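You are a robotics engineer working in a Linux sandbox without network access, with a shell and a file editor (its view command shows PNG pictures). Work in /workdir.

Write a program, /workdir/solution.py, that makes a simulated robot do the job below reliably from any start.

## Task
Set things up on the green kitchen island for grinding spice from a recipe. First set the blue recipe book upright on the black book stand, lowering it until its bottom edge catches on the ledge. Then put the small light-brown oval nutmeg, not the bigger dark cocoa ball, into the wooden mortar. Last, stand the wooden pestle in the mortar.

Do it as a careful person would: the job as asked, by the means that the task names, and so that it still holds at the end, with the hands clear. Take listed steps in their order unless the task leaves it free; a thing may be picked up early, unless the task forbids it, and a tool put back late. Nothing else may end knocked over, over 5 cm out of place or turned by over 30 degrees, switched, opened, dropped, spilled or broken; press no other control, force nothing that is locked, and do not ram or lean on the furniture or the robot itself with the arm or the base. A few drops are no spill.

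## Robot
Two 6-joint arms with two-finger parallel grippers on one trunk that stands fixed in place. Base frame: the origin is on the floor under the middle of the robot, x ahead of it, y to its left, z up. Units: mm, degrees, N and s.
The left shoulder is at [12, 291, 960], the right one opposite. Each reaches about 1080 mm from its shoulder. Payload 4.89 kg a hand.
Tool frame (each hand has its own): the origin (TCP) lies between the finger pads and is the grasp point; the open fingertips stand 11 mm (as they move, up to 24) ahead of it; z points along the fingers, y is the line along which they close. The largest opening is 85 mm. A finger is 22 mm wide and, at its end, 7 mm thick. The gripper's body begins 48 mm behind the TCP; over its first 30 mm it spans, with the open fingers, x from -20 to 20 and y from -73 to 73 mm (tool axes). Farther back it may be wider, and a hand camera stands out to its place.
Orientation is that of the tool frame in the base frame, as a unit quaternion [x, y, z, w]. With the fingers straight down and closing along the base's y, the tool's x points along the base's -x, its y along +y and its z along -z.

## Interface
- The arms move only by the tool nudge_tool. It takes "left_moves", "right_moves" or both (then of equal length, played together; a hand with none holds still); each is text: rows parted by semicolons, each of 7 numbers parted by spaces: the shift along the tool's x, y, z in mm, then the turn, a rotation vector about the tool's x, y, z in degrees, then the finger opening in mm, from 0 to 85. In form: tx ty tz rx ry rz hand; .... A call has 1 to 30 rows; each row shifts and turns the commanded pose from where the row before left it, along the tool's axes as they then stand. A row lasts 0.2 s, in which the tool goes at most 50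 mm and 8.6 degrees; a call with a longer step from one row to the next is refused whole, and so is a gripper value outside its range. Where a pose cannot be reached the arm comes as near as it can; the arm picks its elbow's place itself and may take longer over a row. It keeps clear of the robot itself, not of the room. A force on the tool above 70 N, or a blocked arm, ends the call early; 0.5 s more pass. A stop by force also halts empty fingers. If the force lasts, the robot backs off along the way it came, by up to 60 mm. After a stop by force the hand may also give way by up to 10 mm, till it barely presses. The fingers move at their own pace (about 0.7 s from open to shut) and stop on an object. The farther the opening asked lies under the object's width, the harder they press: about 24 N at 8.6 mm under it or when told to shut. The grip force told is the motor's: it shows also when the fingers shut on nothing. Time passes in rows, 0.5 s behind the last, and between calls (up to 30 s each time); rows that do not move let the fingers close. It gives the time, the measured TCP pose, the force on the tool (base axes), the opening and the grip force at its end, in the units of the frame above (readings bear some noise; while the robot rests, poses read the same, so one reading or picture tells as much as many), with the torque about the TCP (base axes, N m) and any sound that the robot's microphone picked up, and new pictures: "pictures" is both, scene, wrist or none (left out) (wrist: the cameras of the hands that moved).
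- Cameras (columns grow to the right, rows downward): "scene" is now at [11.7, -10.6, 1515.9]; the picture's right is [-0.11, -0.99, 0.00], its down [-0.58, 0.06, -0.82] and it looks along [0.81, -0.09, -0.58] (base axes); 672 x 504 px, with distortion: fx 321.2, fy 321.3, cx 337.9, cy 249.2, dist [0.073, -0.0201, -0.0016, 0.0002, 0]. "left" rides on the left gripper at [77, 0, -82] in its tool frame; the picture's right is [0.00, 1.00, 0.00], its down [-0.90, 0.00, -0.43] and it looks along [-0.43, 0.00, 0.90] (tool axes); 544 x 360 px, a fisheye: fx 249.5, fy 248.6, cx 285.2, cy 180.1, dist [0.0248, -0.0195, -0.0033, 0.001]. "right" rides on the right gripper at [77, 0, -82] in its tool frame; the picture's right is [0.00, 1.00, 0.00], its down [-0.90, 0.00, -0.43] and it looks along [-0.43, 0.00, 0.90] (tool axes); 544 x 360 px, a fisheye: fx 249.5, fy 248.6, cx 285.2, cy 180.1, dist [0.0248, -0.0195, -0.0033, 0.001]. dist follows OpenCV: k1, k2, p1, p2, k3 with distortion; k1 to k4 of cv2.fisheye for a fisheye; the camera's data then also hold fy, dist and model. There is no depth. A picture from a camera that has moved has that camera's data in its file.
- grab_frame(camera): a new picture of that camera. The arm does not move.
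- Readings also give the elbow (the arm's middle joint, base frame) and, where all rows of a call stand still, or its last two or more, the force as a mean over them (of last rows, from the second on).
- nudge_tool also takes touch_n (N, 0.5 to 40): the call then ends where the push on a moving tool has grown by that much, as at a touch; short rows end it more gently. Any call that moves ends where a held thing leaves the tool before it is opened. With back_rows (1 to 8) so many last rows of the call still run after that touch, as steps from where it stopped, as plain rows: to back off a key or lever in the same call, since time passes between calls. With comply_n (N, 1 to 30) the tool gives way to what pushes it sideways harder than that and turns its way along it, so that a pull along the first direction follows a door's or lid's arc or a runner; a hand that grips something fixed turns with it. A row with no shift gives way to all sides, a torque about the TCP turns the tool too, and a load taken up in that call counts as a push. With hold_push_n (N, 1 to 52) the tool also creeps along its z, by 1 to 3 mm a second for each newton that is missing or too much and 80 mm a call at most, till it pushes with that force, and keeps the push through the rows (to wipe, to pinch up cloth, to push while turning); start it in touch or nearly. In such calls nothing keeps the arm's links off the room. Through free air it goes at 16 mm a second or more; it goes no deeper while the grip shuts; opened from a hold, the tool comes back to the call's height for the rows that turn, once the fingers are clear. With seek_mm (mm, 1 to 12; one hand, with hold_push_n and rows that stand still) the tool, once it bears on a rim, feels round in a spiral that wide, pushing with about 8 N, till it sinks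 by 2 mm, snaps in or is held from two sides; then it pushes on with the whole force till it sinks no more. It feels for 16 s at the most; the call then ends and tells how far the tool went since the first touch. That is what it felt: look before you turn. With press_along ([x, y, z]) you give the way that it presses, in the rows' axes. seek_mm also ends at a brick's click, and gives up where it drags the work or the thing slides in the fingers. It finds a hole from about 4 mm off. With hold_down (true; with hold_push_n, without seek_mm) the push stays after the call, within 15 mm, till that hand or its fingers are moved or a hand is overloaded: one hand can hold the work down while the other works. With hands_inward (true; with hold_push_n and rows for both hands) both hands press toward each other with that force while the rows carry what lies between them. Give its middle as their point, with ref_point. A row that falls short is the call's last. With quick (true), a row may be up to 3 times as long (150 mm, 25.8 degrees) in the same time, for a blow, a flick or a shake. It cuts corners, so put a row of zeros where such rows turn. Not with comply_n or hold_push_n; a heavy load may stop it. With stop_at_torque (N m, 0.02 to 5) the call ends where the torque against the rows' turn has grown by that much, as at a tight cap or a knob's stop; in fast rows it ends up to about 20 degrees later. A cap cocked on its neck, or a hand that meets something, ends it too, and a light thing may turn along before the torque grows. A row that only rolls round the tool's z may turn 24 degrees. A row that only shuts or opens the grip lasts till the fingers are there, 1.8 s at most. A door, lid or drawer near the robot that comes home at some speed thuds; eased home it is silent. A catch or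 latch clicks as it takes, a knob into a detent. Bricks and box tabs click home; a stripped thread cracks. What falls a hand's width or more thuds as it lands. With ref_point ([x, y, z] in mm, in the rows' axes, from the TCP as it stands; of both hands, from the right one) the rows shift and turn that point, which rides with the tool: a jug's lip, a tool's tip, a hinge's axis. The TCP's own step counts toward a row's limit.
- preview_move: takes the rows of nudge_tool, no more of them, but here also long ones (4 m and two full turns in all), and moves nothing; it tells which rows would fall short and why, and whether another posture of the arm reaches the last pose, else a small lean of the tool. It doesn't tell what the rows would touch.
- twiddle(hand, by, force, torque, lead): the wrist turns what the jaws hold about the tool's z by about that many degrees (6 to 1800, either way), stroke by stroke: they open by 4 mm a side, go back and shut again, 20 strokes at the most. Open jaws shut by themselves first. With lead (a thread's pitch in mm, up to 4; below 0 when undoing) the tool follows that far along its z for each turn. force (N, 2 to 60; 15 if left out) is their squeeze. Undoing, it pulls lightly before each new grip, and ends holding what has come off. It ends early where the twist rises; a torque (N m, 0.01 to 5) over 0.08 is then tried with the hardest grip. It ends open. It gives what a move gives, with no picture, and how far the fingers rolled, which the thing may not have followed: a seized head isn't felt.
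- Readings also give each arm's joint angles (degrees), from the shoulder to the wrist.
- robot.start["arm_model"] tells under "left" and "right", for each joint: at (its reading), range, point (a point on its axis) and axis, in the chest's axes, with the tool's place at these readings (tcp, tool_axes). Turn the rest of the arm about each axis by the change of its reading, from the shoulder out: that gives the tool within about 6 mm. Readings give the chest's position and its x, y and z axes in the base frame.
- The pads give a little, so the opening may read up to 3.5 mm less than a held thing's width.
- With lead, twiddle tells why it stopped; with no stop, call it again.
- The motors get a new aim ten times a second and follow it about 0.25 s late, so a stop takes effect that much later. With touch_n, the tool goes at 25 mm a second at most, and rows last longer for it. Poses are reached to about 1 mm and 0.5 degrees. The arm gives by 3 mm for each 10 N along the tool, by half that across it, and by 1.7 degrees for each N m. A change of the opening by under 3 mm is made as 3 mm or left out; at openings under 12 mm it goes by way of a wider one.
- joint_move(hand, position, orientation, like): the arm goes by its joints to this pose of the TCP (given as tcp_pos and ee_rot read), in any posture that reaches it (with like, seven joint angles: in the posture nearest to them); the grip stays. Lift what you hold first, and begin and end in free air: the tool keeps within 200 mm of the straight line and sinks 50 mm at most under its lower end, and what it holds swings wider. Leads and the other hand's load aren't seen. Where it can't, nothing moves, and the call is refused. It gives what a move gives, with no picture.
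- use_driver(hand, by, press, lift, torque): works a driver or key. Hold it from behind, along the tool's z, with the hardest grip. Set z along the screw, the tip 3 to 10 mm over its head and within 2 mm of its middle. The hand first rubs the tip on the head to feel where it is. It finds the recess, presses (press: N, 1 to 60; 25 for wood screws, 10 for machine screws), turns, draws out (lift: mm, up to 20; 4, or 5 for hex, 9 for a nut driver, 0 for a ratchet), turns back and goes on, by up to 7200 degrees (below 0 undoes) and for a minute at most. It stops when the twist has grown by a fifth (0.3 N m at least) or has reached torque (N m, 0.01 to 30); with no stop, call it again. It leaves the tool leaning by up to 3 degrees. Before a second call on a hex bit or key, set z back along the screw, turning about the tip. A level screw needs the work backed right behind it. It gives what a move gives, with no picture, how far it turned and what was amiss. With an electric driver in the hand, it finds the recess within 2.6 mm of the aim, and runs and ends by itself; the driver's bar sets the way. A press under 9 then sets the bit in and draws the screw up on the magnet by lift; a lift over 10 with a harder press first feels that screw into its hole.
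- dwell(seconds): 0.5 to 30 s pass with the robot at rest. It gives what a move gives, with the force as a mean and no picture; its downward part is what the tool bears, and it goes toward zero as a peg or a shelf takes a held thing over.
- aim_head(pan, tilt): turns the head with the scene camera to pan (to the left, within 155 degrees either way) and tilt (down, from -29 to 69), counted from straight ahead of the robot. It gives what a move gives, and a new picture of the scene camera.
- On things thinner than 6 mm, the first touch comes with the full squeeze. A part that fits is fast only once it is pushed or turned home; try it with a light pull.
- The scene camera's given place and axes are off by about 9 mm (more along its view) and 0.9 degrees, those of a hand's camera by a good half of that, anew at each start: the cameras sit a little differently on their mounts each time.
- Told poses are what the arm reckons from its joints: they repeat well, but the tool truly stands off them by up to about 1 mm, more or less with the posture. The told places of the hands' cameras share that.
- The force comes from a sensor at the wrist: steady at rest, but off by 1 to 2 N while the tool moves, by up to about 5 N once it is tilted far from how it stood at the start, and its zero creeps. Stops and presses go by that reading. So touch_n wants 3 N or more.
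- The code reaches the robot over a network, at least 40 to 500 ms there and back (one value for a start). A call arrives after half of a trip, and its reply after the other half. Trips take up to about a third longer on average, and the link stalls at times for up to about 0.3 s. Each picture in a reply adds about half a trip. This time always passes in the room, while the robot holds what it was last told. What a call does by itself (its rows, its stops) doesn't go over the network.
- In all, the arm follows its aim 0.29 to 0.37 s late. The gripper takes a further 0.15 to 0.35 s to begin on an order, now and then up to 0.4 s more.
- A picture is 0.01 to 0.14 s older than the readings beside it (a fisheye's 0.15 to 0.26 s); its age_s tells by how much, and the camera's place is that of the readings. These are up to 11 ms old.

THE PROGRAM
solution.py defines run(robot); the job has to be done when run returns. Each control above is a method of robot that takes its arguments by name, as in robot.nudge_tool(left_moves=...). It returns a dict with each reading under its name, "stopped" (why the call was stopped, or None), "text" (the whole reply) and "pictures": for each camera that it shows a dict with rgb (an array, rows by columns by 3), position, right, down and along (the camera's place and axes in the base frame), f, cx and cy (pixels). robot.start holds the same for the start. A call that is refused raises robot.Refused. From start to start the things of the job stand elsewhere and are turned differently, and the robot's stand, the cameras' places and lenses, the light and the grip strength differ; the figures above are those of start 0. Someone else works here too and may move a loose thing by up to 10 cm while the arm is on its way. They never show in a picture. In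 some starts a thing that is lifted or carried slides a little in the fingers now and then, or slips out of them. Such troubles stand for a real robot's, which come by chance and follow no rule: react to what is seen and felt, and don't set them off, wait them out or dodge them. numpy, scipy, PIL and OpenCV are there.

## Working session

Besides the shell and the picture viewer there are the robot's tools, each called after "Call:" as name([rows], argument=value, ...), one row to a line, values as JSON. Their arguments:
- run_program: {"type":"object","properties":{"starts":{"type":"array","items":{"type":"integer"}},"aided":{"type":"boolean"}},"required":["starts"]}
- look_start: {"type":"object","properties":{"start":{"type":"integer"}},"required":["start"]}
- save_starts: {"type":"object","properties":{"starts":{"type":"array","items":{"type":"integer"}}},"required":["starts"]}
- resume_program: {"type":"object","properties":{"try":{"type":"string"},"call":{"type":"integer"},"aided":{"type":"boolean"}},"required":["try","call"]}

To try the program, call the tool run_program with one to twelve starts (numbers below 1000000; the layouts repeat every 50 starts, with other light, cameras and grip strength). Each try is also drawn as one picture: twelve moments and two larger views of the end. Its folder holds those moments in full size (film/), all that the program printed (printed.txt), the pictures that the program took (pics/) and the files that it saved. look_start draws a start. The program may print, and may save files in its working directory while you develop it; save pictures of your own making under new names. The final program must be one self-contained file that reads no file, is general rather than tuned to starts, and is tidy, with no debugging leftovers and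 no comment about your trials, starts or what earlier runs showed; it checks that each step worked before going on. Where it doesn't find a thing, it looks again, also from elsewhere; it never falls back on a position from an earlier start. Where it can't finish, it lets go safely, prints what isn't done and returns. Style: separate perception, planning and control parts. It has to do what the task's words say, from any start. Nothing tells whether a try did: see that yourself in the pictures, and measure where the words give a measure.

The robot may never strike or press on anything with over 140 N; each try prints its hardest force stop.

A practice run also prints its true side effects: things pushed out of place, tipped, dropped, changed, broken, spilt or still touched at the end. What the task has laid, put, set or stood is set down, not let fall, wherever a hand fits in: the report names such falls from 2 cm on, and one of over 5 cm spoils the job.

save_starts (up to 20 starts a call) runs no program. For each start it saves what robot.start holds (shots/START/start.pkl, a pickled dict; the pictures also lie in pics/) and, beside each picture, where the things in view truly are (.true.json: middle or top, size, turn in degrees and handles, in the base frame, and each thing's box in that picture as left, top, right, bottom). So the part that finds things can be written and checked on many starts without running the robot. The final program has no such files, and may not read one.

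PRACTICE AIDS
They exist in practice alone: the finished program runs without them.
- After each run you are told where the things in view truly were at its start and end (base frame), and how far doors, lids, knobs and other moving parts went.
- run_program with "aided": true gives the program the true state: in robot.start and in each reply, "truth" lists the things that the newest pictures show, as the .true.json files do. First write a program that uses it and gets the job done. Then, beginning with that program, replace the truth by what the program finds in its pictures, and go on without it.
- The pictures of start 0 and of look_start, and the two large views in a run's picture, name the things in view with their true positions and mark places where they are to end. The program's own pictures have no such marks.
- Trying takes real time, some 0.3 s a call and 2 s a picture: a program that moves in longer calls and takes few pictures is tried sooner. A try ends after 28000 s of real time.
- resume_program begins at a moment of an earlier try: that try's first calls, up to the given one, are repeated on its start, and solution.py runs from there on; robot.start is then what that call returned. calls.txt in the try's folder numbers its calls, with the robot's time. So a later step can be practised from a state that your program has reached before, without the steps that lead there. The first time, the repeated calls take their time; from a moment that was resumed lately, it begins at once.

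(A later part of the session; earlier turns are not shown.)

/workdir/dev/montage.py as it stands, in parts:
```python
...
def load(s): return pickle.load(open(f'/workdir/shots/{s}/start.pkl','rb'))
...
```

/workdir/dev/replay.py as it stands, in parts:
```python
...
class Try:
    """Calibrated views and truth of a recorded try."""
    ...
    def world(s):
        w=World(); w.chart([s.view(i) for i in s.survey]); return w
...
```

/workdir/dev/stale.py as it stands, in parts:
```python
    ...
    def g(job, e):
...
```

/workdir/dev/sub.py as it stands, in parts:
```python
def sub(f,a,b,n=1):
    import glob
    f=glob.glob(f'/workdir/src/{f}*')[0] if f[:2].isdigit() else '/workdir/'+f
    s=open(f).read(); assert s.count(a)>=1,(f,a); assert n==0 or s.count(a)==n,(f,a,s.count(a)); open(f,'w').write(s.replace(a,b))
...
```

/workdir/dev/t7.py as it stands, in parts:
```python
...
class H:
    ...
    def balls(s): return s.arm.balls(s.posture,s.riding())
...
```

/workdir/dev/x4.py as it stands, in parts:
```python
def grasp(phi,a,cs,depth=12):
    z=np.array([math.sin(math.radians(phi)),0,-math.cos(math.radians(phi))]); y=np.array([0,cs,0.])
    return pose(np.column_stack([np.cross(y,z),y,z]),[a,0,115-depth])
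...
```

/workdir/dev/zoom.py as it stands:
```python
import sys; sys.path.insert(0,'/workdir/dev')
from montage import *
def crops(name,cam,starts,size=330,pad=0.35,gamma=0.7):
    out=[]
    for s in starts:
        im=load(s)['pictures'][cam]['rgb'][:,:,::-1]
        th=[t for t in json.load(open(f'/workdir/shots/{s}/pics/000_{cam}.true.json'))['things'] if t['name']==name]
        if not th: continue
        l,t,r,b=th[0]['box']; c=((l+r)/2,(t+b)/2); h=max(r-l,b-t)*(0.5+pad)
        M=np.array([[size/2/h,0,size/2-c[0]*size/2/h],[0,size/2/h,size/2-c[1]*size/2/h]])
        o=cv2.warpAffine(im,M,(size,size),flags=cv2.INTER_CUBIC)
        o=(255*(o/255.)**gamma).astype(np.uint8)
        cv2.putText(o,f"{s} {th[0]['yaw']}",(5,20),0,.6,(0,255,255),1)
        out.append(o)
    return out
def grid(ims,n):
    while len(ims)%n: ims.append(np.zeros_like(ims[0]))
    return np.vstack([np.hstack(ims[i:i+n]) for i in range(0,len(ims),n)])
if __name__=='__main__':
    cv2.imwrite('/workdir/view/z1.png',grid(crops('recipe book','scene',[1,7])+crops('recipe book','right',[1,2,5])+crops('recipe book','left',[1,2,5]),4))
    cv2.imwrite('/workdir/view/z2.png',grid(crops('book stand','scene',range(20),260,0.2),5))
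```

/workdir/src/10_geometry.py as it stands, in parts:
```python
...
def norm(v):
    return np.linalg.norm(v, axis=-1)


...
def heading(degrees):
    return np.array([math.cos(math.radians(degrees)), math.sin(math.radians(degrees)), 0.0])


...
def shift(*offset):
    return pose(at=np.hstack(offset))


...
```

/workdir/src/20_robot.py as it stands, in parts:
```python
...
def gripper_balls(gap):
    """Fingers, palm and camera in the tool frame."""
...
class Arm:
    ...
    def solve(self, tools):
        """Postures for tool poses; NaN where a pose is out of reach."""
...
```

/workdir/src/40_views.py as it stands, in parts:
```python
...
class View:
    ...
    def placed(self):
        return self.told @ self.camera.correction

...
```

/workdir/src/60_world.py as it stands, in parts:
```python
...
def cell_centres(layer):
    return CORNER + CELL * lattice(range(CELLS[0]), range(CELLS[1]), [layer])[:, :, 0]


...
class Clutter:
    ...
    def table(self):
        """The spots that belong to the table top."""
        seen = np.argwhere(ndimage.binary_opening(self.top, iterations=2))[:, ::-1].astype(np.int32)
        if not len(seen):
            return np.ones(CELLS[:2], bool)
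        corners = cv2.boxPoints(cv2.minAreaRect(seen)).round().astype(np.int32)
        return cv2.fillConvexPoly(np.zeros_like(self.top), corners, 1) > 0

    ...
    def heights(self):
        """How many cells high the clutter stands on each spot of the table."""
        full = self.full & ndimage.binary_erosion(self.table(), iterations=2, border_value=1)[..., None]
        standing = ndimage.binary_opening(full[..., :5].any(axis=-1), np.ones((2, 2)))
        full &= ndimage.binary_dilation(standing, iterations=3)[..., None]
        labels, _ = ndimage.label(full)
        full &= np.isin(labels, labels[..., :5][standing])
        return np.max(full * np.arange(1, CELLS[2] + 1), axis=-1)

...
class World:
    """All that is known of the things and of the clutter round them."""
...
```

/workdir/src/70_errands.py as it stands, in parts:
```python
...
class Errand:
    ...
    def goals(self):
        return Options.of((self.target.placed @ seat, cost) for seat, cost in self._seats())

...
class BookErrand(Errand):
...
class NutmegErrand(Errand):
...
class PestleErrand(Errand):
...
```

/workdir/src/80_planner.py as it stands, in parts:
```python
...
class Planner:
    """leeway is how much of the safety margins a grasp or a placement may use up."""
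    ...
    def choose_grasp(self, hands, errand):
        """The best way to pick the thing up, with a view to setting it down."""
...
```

```bash
cd /workdir; for f in t38 t39 t7 play stale tail sub; do echo "## $f"; cat dev/$f.py; done; cat dev/lg.sh
```

```text
## t38
from replay import *
T=Try(sys.argv[1]); w=T.world(); ims=[]
def hm(w):
    H=w.clutter.heights(); im=cv2.applyColorMap((H*12).astype(np.uint8),cv2.COLORMAP_JET); im[H==0]=(w.clutter.top[H==0]*120)[:,None]
    im=cv2.resize(im[20:90,110:175][::-1,::-1].copy(),None,fx=6,fy=6,interpolation=0)
    for t in T.C[0][2]['truth']+sum([c[2].get('truth') or [] for c in T.C[1:27]],[]):
        x,y,z=t['centre']; p=(int((174.5-(y+680)/8)*6),int((89.5-(x-300)/8)*6)); cv2.putText(im,f"{t['name'][-8:]} {z+t['size'][2]/2-940:.0f}",p,0,.35,(255,255,255),1); cv2.circle(im,p,2,(255,255,255),-1)
    return im
ims.append(hm(w))
for i in eval(sys.argv[2]): w.clutter.carve(T.view(i))
ims.append(hm(w)); v=T.view(int(sys.argv[3])); im=(255*(v.rgb[:,:,::-1]/255)**.8).astype(np.uint8); 
b=cv2.cvtColor((255*v.colours['table']).astype(np.uint8),cv2.COLOR_GRAY2BGR)
top=np.hstack(ims); bot=np.hstack([im,b]); W=max(top.shape[1],bot.shape[1])
cv2.imwrite('/workdir/view/a.png',np.vstack([np.pad(x,((0,0),(0,W-x.shape[1]),(0,0))) for x in (top,bot)]))
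## t39
from replay import *
import os
first=True; out=[]
for d in sorted(glob.glob('/workdir/runs/01[678]_*/rec.pkl')):
    C=pickle.load(open(d,'rb')); J={(t['name'],tuple(t['centre'][:2])):t for c in C[:27] for t in c[2].get('truth') or [] if 'jar' in t['name'] or 'lid' in t['name'] or 'jug' in t['name']}
    if first: print([(k,t['size'],t['centre'][2]) for k,t in J.items()]); first=False
    jars=[k[1] for k in J if k[0]=='lid']; r={}; best=(999,)
    for i,(n,kw,x) in enumerate(C):
        if n=='nudge_tool':
            h='left' if 'left_moves' in kw else 'right'; T=pose(Rotation.from_quat(r[h+'_ee_rot']).as_matrix(),r[h+'_tcp_pos']); Ts=[]
            for row in kw[h+'_moves'].split(';'): T=T@twist(np.array(row.split()[:6],float)); Ts.append(T)
            b=gripper_balls(r[h+'_finger_gap']); B=ARMS[h].balls(ARMS[h].solve(np.array(Ts)),b)
            for j in jars:
                e=np.stack([norm(B[...,:2]-j)-36,B[...,2]-1061],-1); D=np.nan_to_num(norm(np.maximum(e,0))+np.minimum(e.max(-1),0)-B[...,3],nan=999)
                if D.min()<best[0]: best=(round(D.min()),i)
        r={**r,**x}
    out.append(f"{d[14:-8].replace('start','')}:{best[0]}@{best[1]}")
print(' '.join(out))
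## t7
from load import *
np.set_printoptions(suppress=True,linewidth=170,precision=1)
class H:
    def __init__(s,n):
        s.name=n; s.arm=ARMS[n]; s.posture=s.arm.solve(frame(-Z,-X,[400,450*s.arm.side,1350])); s.load=None; s.hold=None; s.gap=85
    def riding(s):
        b=gripper_balls(s.gap); return b if s.load is None else np.vstack([b,carried(s.hold,s.load.shape.cover)])
    def balls(s): return s.arm.balls(s.posture,s.riding())
def world(d):
    w=World(); w.peppercorns=heading(37*int(d.split('start')[1])); D=pickle.load(open(d+'/world.pkl','rb')); w.clutter.full=D['full']; w.clutter.top=D['top']
    for t,p in zip(w.things,D['placed']): t.placed=p
    return w
def gdesc(g): z=g[:3,2]; return f"phi{math.degrees(math.atan2(z[0],-z[2])):.0f} a{g[0,3]:.0f} d{115-g[2,3]:.0f} s{g[1,1]:.0f}"
if __name__=='__main__':
  for d in dirs():
    s=int(d.split('start')[1])
    if len(sys.argv)>1 and s not in eval(sys.argv[1]): continue
    w=world(d); P=Planner(w); out=f'{s:2d}'
    for E in (BookErrand,NutmegErrand,PestleErrand):
        e=E(w); hs=[H('left'),H('right')]; t=time.time(); other=lambda h:hs[h is hs[0]]
        try:
            g=P.choose_grasp(hs,e); h=g.hand; out+=f' | {h.name[0]} {g.cost:.0f} g{g.gap} '+(gdesc(g.grasp) if E is BookErrand else '')
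            h.gap=g.gap; P.route(h,h.arm.solve(e.thing.placed@g.grasp@shift(0,0,-STANDOFF)),other(h).balls())
            h.load=e.thing; h.hold=inverse(g.grasp); h.gap=e.narrow+5; h.posture=h.arm.solve(shift(0,0,25)@e.thing.placed@g.grasp)
            for k in range(3):
                try: goal=P.choose_goal(h,e); G=e.goals(); c=(P.goal_costs(h,e,inverse(h.hold),G.poses)[0]+G.costs).min(); break
                except NoWay:
                    if not e.can_pass: raise
                q,g=P.choose_pass(h,other(h),e); P.route(h,q,other(h).balls(),e.swing); T=h.arm.tool(q)@h.hold; out+=f' pass {g.cost:.0f} '+gdesc(g.grasp)
                h.load=None; h.posture=H(h.name).posture; h=g.hand; h.load=e.thing; h.hold=inverse(g.grasp); h.gap=15; h.posture=h.arm.solve(T@g.grasp)
            q=h.arm.solve(goal@shift(e.hover)@inverse(h.hold)); r=P.route(h,q,other(h).balls(),e.swing); e.thing.placed=goal
            out+=f' ->{c:.0f} L{len(r)}/{sum(len(x) for x,_ in r)*4} sl{min([x.min() for _,x in r]+[99]):.0f} t{time.time()-t:.0f}'
        except Trouble as x: out+=f' !!{x}'; e.thing.placed=e.goals().poses[0]
    print(out,flush=True)
## play
"""play(run, n): plays a recorded try through its own solution.py until call n is done and the next is asked; gives module and job."""
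import sys,pickle,cv2,types,numpy as np
np.set_printoptions(suppress=True,linewidth=170,precision=1)
class End(BaseException): pass
def unpack(r):
    r=dict(r); r['pictures']={k:dict(p,rgb=cv2.imdecode(p['rgb'],1)) for k,p in r['pictures'].items()}; return r
def module(path):
    src=open(path).read().split('# ---- development tail')[0]
    M=types.ModuleType('m'); sys.modules['m']=M; exec(compile(src,'s','exec'),M.__dict__); return M
def play(run,n,M=None):
    d=f'/workdir/runs/{run}'; M=M or module(d+'/solution.py'); C=pickle.load(open(d+'/rec.pkl','rb'))
    class R:
        Refused=KeyError; start=unpack(C[0][2]); i=0
        def __getattr__(s,name):
            def f(**k):
                if s.i>=n: raise End
                s.i+=1; assert C[s.i][0]==name,(s.i,name,C[s.i][0]); return unpack(C[s.i][2])
            return f
    job=M.Job(R()); f0=M.Job.carry_out
    def co(j,e): j.errand=e; return f0(j,e)
    M.Job.carry_out=co
    try: job.run()
    except End: pass
    return M,job
## stale

# ---- development only: makes beliefs stale, as if someone had moved the things ----
def _stale(log):
    f = Job.carry_out
    def g(job, e):
        w = job.world; R = np.random.default_rng(int(abs(w.stand.centre[0]) // 8 + len(e.words)))
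        things = {'recipe book': [w.stand], 'nutmeg': [w.nutmeg, w.mortar], 'pestle': [w.pestle, w.mortar]}[e.thing.name]
        for t in things:
            for _ in range(300):
                d = R.uniform(50, 100) * heading(R.uniform(0, 360)); c = t.centre * [1, 1, 0] + d + Z * (TABLE + 12)
                T = shift(d) @ turn(Z, R.uniform(-20, 20), t.centre)
                foot = {'book stand': lattice([-90, 0, 90], [-60, 0, 60], [10]).reshape(-1, 3), 'mortar': np.array([72 * heading(a) + 50 * Z for a in range(0, 360, 30)]),
                        'nutmeg': np.array([[0, 25, 0], [0, -25, 0], [0, 0, 25], [0, 0, -25.]]), 'pestle': lattice([0], [-25, 25], [-100, -50, 0, 50, 100]).reshape(-1, 3)}[t.name]
                p = apply(T @ t.placed, foot)
                if min([w.clutter.distance(p).min()] + [o.distance(p, 50).min() for o in w.known(t) if not (o.host is t and o.near_host(60))]) > 8 and 400 < c[0] < 860:
                    for o in w.known():
                        if o.host is t and o.near_host(60): o.placed = T @ o.placed
                    t.placed = T @ t.placed; log(f'STALE {t.name} {d[:2].round()}'); break
        return f(job, e)
    Job.carry_out = g
_instrument = instrument
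def instrument(rec, log):
    _instrument(rec, log); _stale(log)
## tail


# ---- development tail: records every reply and logs against the truth ----
import pickle, time, traceback, os
NAMES = {'mortar': 'wooden mortar'}
class Rec:
    def __init__(s, robot, log):
        s.robot, s.Refused, s.start, s.log = robot, robot.Refused, robot.start, log
        s.calls = [('start', {}, s.pack(robot.start))]; s.truth = {}; s.first = {}; s.t = 0; s.r = dict(robot.start); s.note(robot.start)
    def pack(s, r):
        r = dict(r); r.pop('text', None)
        r['pictures'] = {k: dict(p, rgb=cv2.imencode('.png', p['rgb'])[1]) for k, p in (r.get('pictures') or {}).items()}
        return r
    def note(s, r):
        s.r.update(r); s.t = r.get('t', s.t)
        for t in r.get('truth') or []:
            old = s.truth.get(t['name']); s.truth[t['name']] = t
            if old and t['name'] in ('book stand', 'wooden mortar') and norm(np.subtract(old['centre'], t['centre'])) > 3:
                s.log(f"!! {t['name']} moved {old['centre']} {old['yaw']} -> {t['centre']} {t['yaw']}")
    def __getattr__(s, name):
        def call(**kw):
            r = getattr(s.robot, name)(**kw); s.calls.append((name, kw, s.pack(r))); s.note(r)
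            if name == 'nudge_tool':
                h = 'left' if 'left_moves' in kw else 'right'; rows = kw[h + '_moves'].split(';')
                s.log(f"    {h[0]} {len(rows)}{'T' if 'touch_n' in kw else ''} {np.round(r[h + '_tcp_pos']).astype(int)} g{rows[-1].split()[-1][:4]}/{r[h + '_finger_gap']} {r[h + '_grip_force']}N F{r[h + '_wrist_force']} {r['stopped'] or ''}")
            return r
        return call
def instrument(rec, log):
    def rel(thing):
        t = rec.truth.get(NAMES.get(thing.name, thing.name))
        if t is None or thing.placed is None: return ''
        c = thing.placed[:3, 3].copy()
        if thing.name in ('mortar', 'book stand'): c[2] = t['centre'][2]
        return f"err{np.round(c - t['centre']).astype(int)} true{np.round(t['centre']).astype(int)} yaw{t['yaw']} tilt{t['tilt']}"
    def wrap(cls, name, before=None, after=None):
        f = getattr(cls, name)
        def g(self, *a, **k):
            if before: log(before(self, *a, **k))
            r = f(self, *a, **k)
            if after: log(after(r, self, *a, **k))
            return r
        setattr(cls, name, g)
    rat = []
    f0 = World.fit
    f1 = World.search
    def fit(self, thing, *a, **k):
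        r = f0(self, thing, *a, **k); rat.append(f'{r.rating:.2f}/{r.seen}'); return r
    def search(self, *a, **k):
        n = len(rat); r = f1(self, *a, **k); rat[n:] = [f's{r.rating:.2f}/{r.seen}']; return r
    World.fit, World.search = fit, search
    def flush():
        out = ' '.join(rat); rat.clear(); return out
    wrap(World, 'chart', after=lambda r, w, v: 'chart ' + ' '.join(flush().split()[6:]) + '\n' + '\n'.join(f'      {t.name} {rel(t)}' for t in w.things))
    wrap(World, 'locate', after=lambda r, w, t, v, *a, **k: f'  locate {t.name} v{len(v)} {r} [{flush()}] {rel(t)} up{angle(t.placed[:3, 2], Z):.0f}' + (f" pep{(math.degrees(math.atan2(w.peppercorns[1], w.peppercorns[0])) - rec.truth.get('wooden mortar', {}).get('yaw', 0)) % 360 - 180:.0f}/{norm(w.peppercorns):.1f}" if w.mortar in (t, t.host) else ''))
    holds = []
    wrap(World, 'follow', before=lambda w, h, v, *a: holds.append(h.hold), after=lambda r, w, h, v, *a: f'  follow {r} [{flush()}] {(lambda d: np.round(d, 1))(difference(pose(), h.hold @ inverse(holds[-1])))} {rel(h.load)}')
    def gd(p, e):
        z = p.grasp[:3, 2]
        return f'{p.hand.name} cost{p.cost:.0f} gap{p.gap} at{np.round(p.grasp[:3, 3]).astype(int)} z{np.round(z, 2)} phi{math.degrees(math.atan2(z[0], -z[2])):.0f} s{p.grasp[1, 1]:.0f}'
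    wrap(Planner, 'choose_grasp', after=lambda r, p, hs, e: '  grasp ' + gd(r, e))
    wrap(Planner, 'choose_pass', after=lambda r, p, g, t, e, *a: '  pass ' + gd(r[1], e))
    wrap(Planner, 'choose_goal', after=lambda r, p, h, e: f'  goal at{np.round((inverse(e.target.placed) @ r)[:3, 3]).astype(int)} up{angle(r[:3, 2], Z):.0f}')
    for n in ('pick_up', 'set_down', 'pass_over', 'survey', 'put_back'):
        wrap(Job, n, before=lambda j, *a, n=n: n.upper() + ' ' + (a[-1].thing.name if a else ''))
def dev_run(robot, out='log.txt', save=True):
    lines = []; t0 = time.time(); box = []
    def log(text):
        if text: lines.append(f'{len(box[0].calls) - 1 if box else 0:3d} {box[0].t if box else 0:5.0f} {text}')
    rec = Rec(robot, log); box.append(rec); instrument(rec, log)
    import builtins
    globals()['print'] = lambda *a: (builtins.print(len(rec.calls) - 1, *a), log('PRINT ' + ' '.join(map(str, a))))
    try:
        job = Job(rec); job.run()
    except Exception:
        log(traceback.format_exc()); builtins.print(traceback.format_exc()[-600:])
    finally:
        open(out, 'w').write('\n'.join(lines) + '\n')
        if save: pickle.dump(rec.calls, open('rec.pkl', 'wb'))
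    builtins.print(f't{rec.t:.0f} calls{len(rec.calls)} real{time.time() - t0:.0f} cpu{time.process_time():.0f} mem{__import__("resource").getrusage(0).ru_maxrss // 1024}')
    return job
def run(robot):
    dev_run(robot)
## sub
def sub(f,a,b,n=1):
    import glob
    f=glob.glob(f'/workdir/src/{f}*')[0] if f[:2].isdigit() else '/workdir/'+f
    s=open(f).read(); assert s.count(a)>=1,(f,a); assert n==0 or s.count(a)==n,(f,a,s.count(a)); open(f,'w').write(s.replace(a,b))
def between(f,a,b,new):
    import glob
    f=glob.glob(f'/workdir/src/{f}*')[0]; s=open(f).read(); i=s.index(a); j=s.index(b,i+1) if b else len(s); open(f,'w').write(s[:i]+new+s[j:])
#!/bin/bash
# lg.sh RUN [from] [to]: log without the move lines
awk -v a=${2:-0} -v b=${3:-9999} '($1+0>=a && $1+0<=b) || /^      /' /workdir/runs/$1/log.txt | grep -v "^ *[0-9]* *[0-9]*     [lr] [0-9T]* \[" | { [ ${2:-0} -gt 0 ] && grep -v "^      " || cat; } | sed 's/ true\[[^]]*\]//; s/  */ /g; s/recipe //; s/book stand/stand/' | uniq | cut -c1-150
```

```bash
cd /workdir/dev; cat replay.py; cat load.py; ls ../runs | tr '\n' ' ' | cut -c1-1500; df -h /workdir | tail -1; nproc
```

```text
"""Offline helpers for recorded tries."""
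from load import *
exec(open('/workdir/dev/tail.py').read())
class End(BaseException): pass
def unpack(r):
    r=dict(r); r['pictures']={k:dict(p,rgb=cv2.imdecode(p['rgb'],1)) for k,p in r['pictures'].items()}; return r
def record(d): return pickle.load(open(f'/workdir/runs/{d}/rec.pkl','rb'))
class Try:
    """Calibrated views and truth of a recorded try."""
    def __init__(s,d):
        s.C=record(d); s.R=[]; s.truths=[]; r={}; tr={}
        for n,kw,x in s.C:
            r={**r,**x}; s.R.append(r); tr={**tr,**{t['name']:t for t in x.get('truth') or []}}; s.truths.append(tr)
        s.cams={h:Camera(s.C[0][2]['pictures'][h]) for h in ARMS}
        s.shots=[i for i,(n,kw,x) in enumerate(s.C) if n=='grab_frame']; s.survey=s.shots[:2*len(SURVEY)]
        for h in ARMS:
            I=[i for i in s.survey if s.C[i][1]['camera']==h]; V=[s.view(i) for i in I]; learn_table_colour(V); calibrate(V,s.tool(I[-1],h))
    def tool(s,i,h): r=s.R[i]; return pose(Rotation.from_quat(r[h+'_ee_rot']).as_matrix(),r[h+'_tcp_pos'])
    def view(s,i):
        h=s.C[i][1]['camera']; r=s.R[i]
        body=np.vstack([a.balls(np.delete(r[k+'_joint angles'],2),gripper_balls(r[k+'_finger_gap'])) for k,a in ARMS.items()])
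        return View(unpack(s.C[i][2])['pictures'][h],s.cams[h],body)
    def world(s):
        w=World(); w.chart([s.view(i) for i in s.survey]); return w
def overlay(v,things,w,label='',sc=.88):
    im=np.ascontiguousarray((255*(v.rgb[:,:,::-1]/255)**.7).astype(np.uint8)); im[v.uncovered<.5]=im[v.uncovered<.5]*[1,.7,1]
    im=cv2.resize(im,None,fx=sc,fy=sc,interpolation=cv2.INTER_AREA)
    for t in things:
        P,O,Cn=visible_outline(t.shape,t.placed,v,w.known(t,w.nutmeg))
        if not len(P): continue
        n,f,c=trace(v,P,O,lambda at:colour_match(v,Cn,at),2.5); g=c*ramp(abs(f),2,1)
        for p,k in zip(v.project(P),g): cv2.circle(im,tuple(((p+.5)*sc).astype(int)),1,(0,int(255*k),int(255*(1-k))),-1)
        label+=f' {g.mean():.2f}'
    cv2.putText(im,label,(5,20),0,.6,(0,255,255),2); return im
def show(ims,n=3): cv2.imwrite('/workdir/view/a.png',grid(ims,n))
def true_world(T,i,w):
    """Puts the things of w where the truth has them at call i (book and pestle by fitting from a rough pose)."""
    tr=T.truths[i]; s=tr['book stand']; w.stand.placed=shift(s['centre'][:2],940)@turn(Z,s['yaw']); w.mortar.placed=shift(tr['wooden mortar']['centre'][:2],940)
    b=tr['recipe book']
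    if norm(np.subtract(b['centre'],s['centre']))<80:
        w.book.placed=shift(b['centre'])@turn(Z,b['yaw'])@turn(X,-(18+b['tilt']*(1 if b['centre'][2]<1062 else -1)))
    p=tr['pestle']
    if abs(p['centre'][2]-1075)<3: w.pestle.placed=shift(p['centre'])
    n=tr['nutmeg']; w.nutmeg.placed=frame(heading(n['yaw']),Z,n['centre'])
import sys,glob,pickle,time; sys.path.insert(0,'/workdir/dev')
import types
for f in sorted(glob.glob('/workdir/src/[1-9]*.py')): exec(compile(open(f).read(),f,'exec'))
from zoom import grid
ARMS={'left':Arm(1),'right':Arm(-1)}
def dirs(pat='00[89]'): return sorted(glob.glob(f'/workdir/runs/{pat}_*'),key=lambda d:int(d.split('start')[1]))
def survey(d):
    sh=pickle.load(open(d+'/shots.pkl','rb')); cams={}; V=[]
    for p in sh:
        c=cams.setdefault(p['cam'],Camera(p))
        v=View(p,c,np.vstack([a.balls(a.solve(p['tool'][h]),gripper_balls(85)) for h,a in ARMS.items()])); v.cam=p['cam']; v.tool=p['tool'].get(p['cam']); V.append(v)
    tr=sh[-1]['truth']; T={}
    bk=np.array(tr['recipe book']['centre']); T['book']=shift(bk)@turn(Z,-90)@turn(X,-30); T['pot']=shift(bk[0]-58,bk[1],940)
    st=tr['book stand']; T['stand']=shift(st['centre'][:2],940)@turn(Z,st['yaw']); T['mortar']=shift(tr['wooden mortar']['centre'][:2],940)
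    T['pestle']=frame(-X,Z,tr['pestle']['centre']); T['nutmeg']=frame(heading(tr['nutmeg']['yaw']),Z,tr['nutmeg']['centre'])
    return V,cams,T
003_start8 004_start18 004_start2 004_start30 004_start4 004_start5 005_start14 005_start15 006_start15 007_start10 007_start14 007_start15 007_start18 008_start0 008_start1 008_start10 008_start11 008_start2 008_start3 008_start4 008_start5 008_start6 008_start7 008_start8 008_start9 009_start12 009_start13 009_start14 009_start15 009_start16 009_start17 009_start18 009_start19 009_start20 009_start21 009_start23 009_start24 010_start0 010_start2 011_start0 012_start2 013_start10 014_start0 014_start10 014_start5 015_start1 015_start15 015_start3 015_start4 015_start6 015_start7 016_start0 016_start10 016_start11 016_start12 016_start13 016_start14 016_start17 016_start18 016_start2 016_start5 016_start8 016_start9 017_start16 017_start19 017_start20 017_start21 017_start22 017_start23 017_start24 017_start25 017_start26 017_start27 017_start28 017_start29 018_start15 018_start21 018_start30 018_start31 018_start32 018_start33 018_start34 018_start35 018_start36 018_start37 018_start38 018_start39 019_start51 019_start53 019_start55 019_start57 019_start60 019_start64 019_start68 019_start70 019_start73 019_start83 019_start85 019_start88 
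/dev/vda        252G  4.5G   77G   6% /
2
```

View /workdir/start0/pics/000_scene.png

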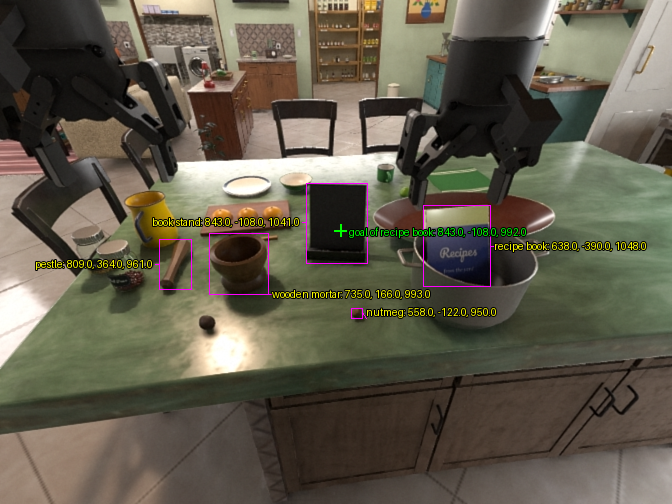

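```bash
cd /workdir/dev; cat > t40.py <<'E'
from replay import *
import os
# cache survey worlds of recorded tries
for d in sorted(glob.glob('/workdir/runs/01[678]_*/rec.pkl')):
    run=d.split('/')[-2]; f=f'/workdir/runs/{run}/world.pkl'
    if os.path.exists(f): continue
    T=Try(run); w=T.world()
    tr=[t for c in T.C[:27] for t in c[2].get('truth') or []]; tr=list({(t['name'],tuple(t['centre'][:2])):t for t in tr}.values())
    pickle.dump(dict(full=w.clutter.full,top=w.clutter.top,placed=[t.placed for t in w.things],truth=tr),open(f,'wb')); print(run,end=' ',flush=True)
E
time python t40.py
```

```text
016_start0 016_start10 016_start11 016_start12 016_start13 016_start14 016_start17 016_start18 016_start2 016_start5 016_start8 016_start9 017_start16 017_start19 017_start20 017_start22 017_start23 017_start24 017_start25 017_start26 017_start27 017_start28 017_start29 018_start15 018_start21 018_start30 018_start31 018_start32 018_start33 018_start34 018_start35 018_start36 018_start37 018_start38 018_start39 
real	8m31.418s
user	9m17.044s
sys	0m0.715s
```

```bash
cd /workdir/dev; cat > t41.py <<'E'
from load import *
ims=[]
def wld(run):
    w=World(); D=pickle.load(open(f'/workdir/runs/{run}/world.pkl','rb')); w.clutter.full=D['full']; w.clutter.top=D['top']
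    for t,p in zip(w.things,D['placed']): t.placed=p
    return w,D['truth']
if __name__=='__main__':
  for run in sys.argv[1:]:
    w,tr=wld(run); c=w.clutter
    if not ims: print([(t['name'],t['size'],round(t['centre'][2]+t['size'][2]/2-940)) for t in tr])
    full=c.full&ndimage.binary_erosion(c.table(),iterations=2,border_value=1)[...,None]
    for H in (c.heights(),np.max(full*np.arange(1,21),-1)):
        im=cv2.applyColorMap((H*12).astype(np.uint8),cv2.COLORMAP_JET); im[H==0]=(c.top[H==0]*120)[:,None]
        im=cv2.resize(im[10:105,:][::-1,::-1].copy(),None,fx=4,fy=4,interpolation=0)
        for t in tr:
            x,y,z=t['centre']; p=(int((175.5-(y+680)/8)*4),int((104.5-(x-300)/8)*4)); cv2.putText(im,f"{t['name'][-6:]} {z+t['size'][2]/2-940:.0f}",p,0,.35,(255,255,255),1); cv2.circle(im,p,2,(255,255,255),-1)
        ims.append(im)
  cv2.imwrite('/workdir/view/a.png',grid(ims,2))
E
python t41.py 016_start0 017_start24 018_start36
```

```text
[('recipe book', [160.0, 86.0, 224.0], 220), ('book stand', [180.0, 120.0, 202.0], 202), ('nutmeg', [29.0, 20.0, 21.0], 20), ('wooden mortar', [144.0, 144.0, 105.0], 106), ('pestle', [200.0, 46.0, 46.0], 44), ('soup pot', [346.0, 253.0, 160.0], 160), ('oval dish', [580.0, 311.0, 83.0], 82), ('bunch of keys', [70.0, 64.0, 7.0], 12), ('lid', [65.0, 64.0, 18.0], 121), ('cocoa ball', [38.0, 34.0, 33.0], 32), ('red peas storage jar', [76.0, 76.0, 118.0], 118), ('lid', [65.0, 64.0, 18.0], 121), ('corn storage jar', [76.0, 76.0, 118.0], 118), ('water jug', [163.0, 115.0, 146.0], 146), ('swizzle paddle', [200.0, 31.0, 11.0], 10), ('orange half', [74.0, 74.0, 35.0], 50), ('orange half', [74.0, 74.0, 35.0], 50), ('orange half', [74.0, 74.0, 35.0], 50)]
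```

View /workdir/view/a.png

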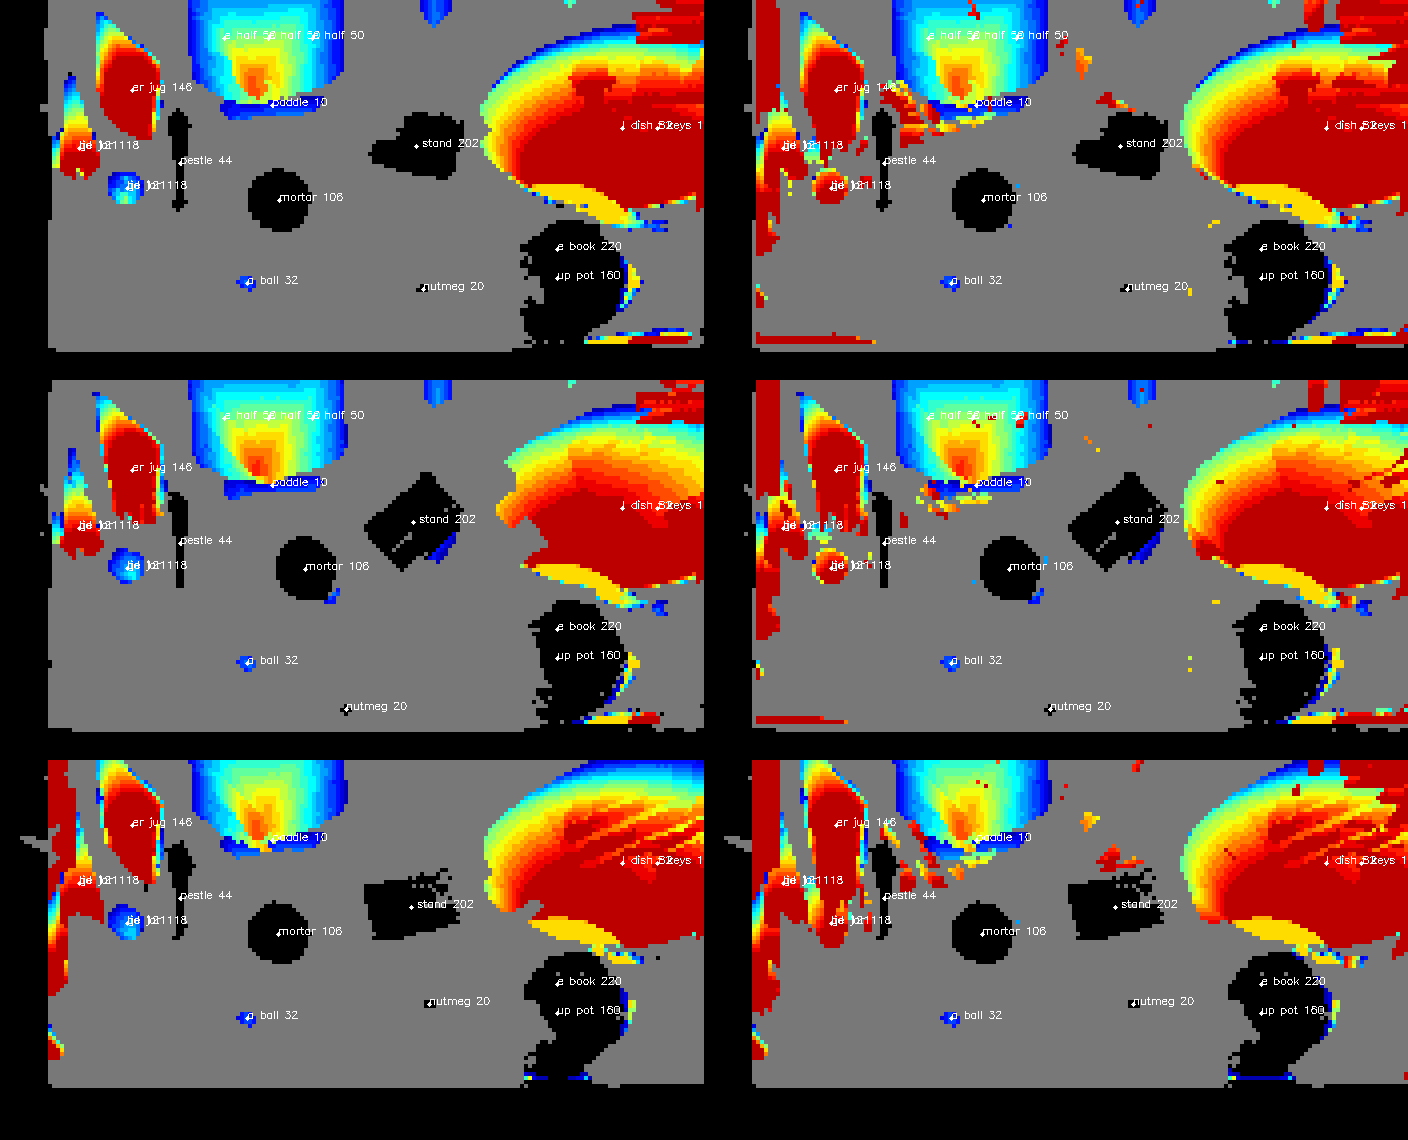

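```bash
cd /workdir/dev; cat > t42.py <<'E'
from t41 import *
import os
for d in sorted(glob.glob('/workdir/runs/01[678]_*/world.pkl')):
    run=d.split('/')[-2]; w,tr=wld(run); c=w.clutter
    j=[t for t in tr if t['name'].startswith('red peas')][0]['centre']; p=[t for t in tr if t['name']=='pestle'][0]
    r=norm(cell_centres(0)[...,:2]-j[:2]); m=r<44
    print(run[4:],np.round(np.subtract(p['centre'],j))[:2],p['yaw'],np.round(j[:2]),' '.join(f'{c.full[...,k][m].sum():2d}' for k in range(20)))
E
python t42.py
```

```text
start0 [  49. -106.] -180.0 [760. 470.] 54 60 56 43 34 24 15 13 21 32 41 43 52 54 57 57 51 44 38 30
start10 [  49. -106.] -180.0 [710. 520.] 49 56 51 44 42 32 33 33 35 41 42 45 52 54 58 56 45 35 25 20
start11 [  49. -106.] -180.0 [810. 570.] 61 63 59 53 45 39 32 32 33 36 40 47 54 65 68 66 62 52 40 32
start12 [  49. -106.] -180.0 [810. 520.] 60 58 54 45 35 31 26 26 32 33 38 42 55 61 67 66 63 59 51 46
start13 [  49. -107.] -180.0 [760. 470.] 52 58 57 44 35 29 24 23 29 32 37 38 46 54 55 57 53 45 38 33
start14 [  49. -106.] -180.0 [710. 470.] 51 54 50 44 38 37 37 41 37 44 44 44 50 52 55 53 50 43 36 30
start17 [  49. -106.] -180.0 [760. 570.] 51 52 48 43 35 31 31 30 31 36 42 49 56 58 61 57 52 39 34 25
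start18 [  49. -107.] -180.0 [710. 520.] 52 54 54 52 46 44 42 43 42 44 48 50 52 54 57 59 50 43 31 29
start2 [  49. -107.] -180.0 [760. 470.] 53 57 57 45 35 27 21 23 31 32 36 42 50 52 52 55 52 44 35 27
start5 [  49. -106.] -180.0 [760. 520.] 57 61 55 51 42 34 36 33 32 33 36 42 49 50 56 55 54 46 39 35
start8 [  49. -106.] -180.0 [760. 520.] 54 58 52 45 35 23 14 13 17 24 27 38 45 50 54 57 49 42 37 29
start9 [  49. -107.] -180.0 [810. 520.] 61 58 50 46 42 31 33 29 30 38 41 47 60 70 71 70 65 61 55 50
start16 [  49. -107.] -180.0 [810. 520.] 56 59 55 41 28 18  9  8 10 20 31 41 52 60 64 62 61 54 50 48
start19 [  49. -106.] -180.0 [710. 470.] 53 56 51 41 37 29 27 26 28 29 38 40 49 54 54 56 49 45 37 31
start20 [  49. -106.] -180.0 [760. 570.] 51 54 48 41 40 37 35 31 35 43 46 53 55 61 63 55 49 44 34 25
start22 [  49. -106.] -180.0 [760. 470.] 53 58 53 41 37 29 30 34 32 41 41 44 46 49 55 55 48 43 33 27
start23 [  49. -107.] -180.0 [760. 520.] 61 62 58 45 39 35 31 34 38 40 42 45 48 55 58 57 49 43 37 28
start24 [  49. -106.] -180.0 [760. 470.] 57 60 54 44 30 18  8  8  9 18 27 33 42 50 52 53 47 41 33 27
start25 [  49. -107.] -180.0 [710. 570.] 48 51 49 45 45 37 36 33 36 38 40 44 49 56 58 57 49 41 31 21
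start26 [  49. -107.] -180.0 [710. 520.] 57 57 54 50 50 47 46 43 47 47 44 47 52 54 59 56 50 40 36 30
start27 [  49. -106.] -180.0 [760. 520.] 53 58 58 46 37 28 22 26 24 34 34 41 50 54 56 56 49 41 33 29
start28 [  49. -106.] -180.0 [710. 470.] 52 54 50 39 36 30 27 27 27 29 37 41 48 52 56 55 49 41 40 33
start29 [  49. -107.] -180.0 [710. 520.] 56 56 52 49 43 46 44 42 40 47 43 48 50 54 58 53 46 40 32 26
start15 [  49. -106.] -180.0 [710. 570.] 51 53 52 50 41 42 40 35 34 39 42 48 53 60 57 57 48 38 29 20
start21 [  49. -107.] -180.0 [760. 520.] 53 58 55 45 32 24 17 10 12 24 27 37 44 49 55 57 49 43 31 29
start30 [  49. -107.] -180.0 [710. 520.] 54 56 49 39 34 31 30 29 35 36 37 45 51 54 55 54 41 30 26 17
start31 [  49. -107.] -180.0 [710. 570.] 53 54 52 46 43 43 36 35 37 39 42 47 53 54 57 55 48 36 29 22
start32 [  49. -106.] -180.0 [760. 520.] 58 61 57 48 43 39 33 35 35 37 41 46 48 54 56 57 50 40 38 32
start33 [  49. -107.] -180.0 [760. 520.] 52 56 53 44 32 23 14 15 16 29 32 38 47 55 57 57 50 43 35 30
start34 [  49. -107.] -180.0 [760. 520.] 57 59 54 48 39 34 30 36 36 36 42 46 51 54 57 57 51 46 38 33
start35 [  49. -107.] -180.0 [760. 570.] 53 52 49 43 37 30 25 29 32 41 45 51 57 62 64 58 48 40 32 23
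start36 [  49. -106.] -180.0 [810. 470.] 53 54 51 39 26 14 13 12 19 24 33 43 54 68 72 65 60 54 52 51
start37 [  49. -106.] -180.0 [710. 520.] 54 57 58 54 50 48 44 44 43 44 44 53 52 54 59 57 50 40 33 27
start38 [  49. -106.] -180.0 [760. 520.] 58 63 57 42 31 26 14 18 19 25 33 39 50 54 58 57 47 39 31 26
start39 [  49. -107.] -180.0 [760. 520.] 54 61 59 48 42 35 30 34 33 35 39 44 48 54 58 58 51 45 35 30
```

```bash
cd /workdir/dev; python - <<'E'
from sub import *
sub('60',"""        full &= np.isin(labels, labels[..., :5][standing])
""","""        full &= np.isin(labels, labels[standing])
""")
sub('60',"""\"\"\"How many cells high the clutter stands on each spot of the table.\"\"\"""","""\"\"\"How many cells high the clutter stands on each spot of the table; a lid may float over clear glass.\"\"\"""")
E
cat > t43.py <<'E'
from t41 import *
from t7 import H
def jar(B,tr):
    D=[]
    for t in tr:
        if t['name']=='lid' or 'jug' in t['name']:
            r,h=(38,1061) if t['name']=='lid' else (58,1086)
            if t['name']!='lid': continue
            e=np.stack([norm(B[...,:2]-t['centre'][:2])-r,B[...,2]-h],-1); D.append(np.nanmin(norm(np.maximum(e,0))+np.minimum(e.max(-1),0)-B[...,3]))
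    return min(D)
for k,d in enumerate(sorted(glob.glob('/workdir/runs/01[678]_*/world.pkl'))):
    run=d.split('/')[-2]; w,tr=wld(run); w.peppercorns=heading(37*k); P=Planner(w)
    w.book.placed=BookErrand(w).goals().poses[0]; w.nutmeg.placed=NutmegErrand(w).goals().poses[0]
    e=PestleErrand(w); hs=[H('left'),H('right')]; out=run[4:]
    for P.leeway in (0,3,6,9,12):
        try: g=P.choose_grasp(hs,e)
        except NoWay: continue
        h=g.hand; T=e.thing.placed@g.grasp; B=h.arm.balls(h.arm.solve(np.array([T@shift(0,0,-b) for b in (0,25,50,90)])),gripper_balls(g.gap))
        out+=f' lw{P.leeway} {h.name[0]} {g.cost:.0f} g{g.gap} z{np.round(T[:3,2],2)} x{np.round(T[:3,0],1)} along{g.grasp[2,3]:.0f} jar{jar(B,tr):.0f}'; break
    print(out,flush=True)
E
time python t43.py
```

```text
start0 lw0 l 17 g50 z[ 0.7  0.1 -0.7] x[ 0.7 -0.1  0.7] along26 jar14
start10 lw0 l 13 g50 z[ 0.5  0.2 -0.8] x[-0.9  0.1 -0.5] along24 jar13
start11 lw0 l 13 g50 z[ 0.5  0.1 -0.8] x[-0.9  0.1 -0.5] along24 jar12
start12 lw0 l 25 g50 z[ 0.7  0.1 -0.7] x[-0.7  0.1 -0.7] along43 jar20
start13 lw0 l 15 g50 z[ 0.5  0.1 -0.8] x[-0.9  0.1 -0.5] along24 jar12
start14 lw0 l 15 g50 z[ 0.5  0.1 -0.8] x[-0.9  0.1 -0.5] along24 jar13
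start17 lw0 l 27 g50 z[ 0.7  0.1 -0.7] x[ 0.7 -0.1  0.7] along63 jar23
start18 lw0 l 17 g50 z[ 0.5  0.1 -0.8] x[-0.9  0.1 -0.5] along24 jar11
start2 lw0 l 13 g50 z[ 0.5  0.1 -0.8] x[-0.9  0.1 -0.5] along24 jar13
start5 lw0 l 12 g50 z[ 0.5  0.1 -0.8] x[-0.9  0.1 -0.5] along24 jar11
start8 lw0 l 15 g50 z[ 0.5  0.2 -0.8] x[ 0.9 -0.1  0.5] along24 jar12
start9 lw0 l 23 g50 z[ 0.7  0.  -0.7] x[-0.7 -0.  -0.7] along60 jar16
start16 lw0 l 22 g50 z[ 0.5  0.1 -0.8] x[-0.9  0.1 -0.5] along24 jar14
start19 lw0 l 14 g50 z[ 0.5  0.1 -0.8] x[-0.9  0.1 -0.5] along24 jar12
start20 lw0 l 31 g50 z[ 0.3  0.2 -0.9] x[ 1.  -0.   0.3] along6 jar14
start22 lw0 l 17 g50 z[ 0.7  0.  -0.7] x[-0.7 -0.  -0.7] along23 jar4
start23 lw0 l 17 g50 z[ 0.7  0.1 -0.7] x[-0.7  0.1 -0.7] along26 jar16
start24 lw0 l 14 g50 z[ 0.5  0.1 -0.8] x[-0.9  0.1 -0.5] along24 jar14
start25 lw0 l 12 g50 z[ 0.5  0.1 -0.8] x[-0.9  0.1 -0.5] along24 jar11
start26 lw0 l 15 g50 z[ 0.7  0.  -0.7] x[-0.7 -0.  -0.7] along40 jar10
start27 lw0 l 14 g50 z[ 0.5  0.1 -0.8] x[ 0.9 -0.1  0.5] along24 jar13
start28 lw0 l 15 g50 z[ 0.5  0.1 -0.8] x[-0.9  0.1 -0.5] along24 jar12
start29 lw0 l 14 g50 z[ 0.5  0.1 -0.8] x[-0.9  0.1 -0.5] along24 jar13
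start15 lw0 l 26 g50 z[ 0.7 -0.1 -0.7] x[-0.7 -0.1 -0.7] along43 jar5
start21 lw0 l 20 g50 z[ 0.5  0.1 -0.8] x[-0.9  0.1 -0.5] along40 jar17
start30 lw0 l 15 g50 z[ 0.5  0.1 -0.8] x[-0.9  0.1 -0.5] along24 jar15
start31 lw0 l 14 g50 z[ 0.5  0.1 -0.8] x[-0.9  0.1 -0.5] along24 jar13
start32 lw0 l 13 g50 z[ 0.5  0.1 -0.8] x[-0.9  0.1 -0.5] along24 jar13
start33 lw0 l 20 g50 z[ 0.7  0.1 -0.7] x[-0.7  0.1 -0.7] along43 jar17
start34 lw0 l 18 g50 z[ 0.3  0.2 -0.9] x[ 1.  -0.   0.3] along6 jar16
start35 lw0 l 27 g50 z[ 0.7  0.1 -0.7] x[ 0.7 -0.1  0.7] along63 jar23
start36 lw0 l 14 g50 z[ 0.5  0.1 -0.8] x[-0.9  0.1 -0.5] along24 jar13
start37 lw0 l 15 g50 z[ 0.3  0.2 -0.9] x[-1.   0.  -0.3] along21 jar12
start38 lw0 l 22 g50 z[ 0.7  0.1 -0.7] x[-0.7  0.1 -0.7] along43 jar17
start39 lw0 l 15 g50 z[ 0.3  0.2 -0.9] x[-1.   0.  -0.3] along21 jar13
real	0m34.768s
user	0m42.383s
sys	0m1.225s
```

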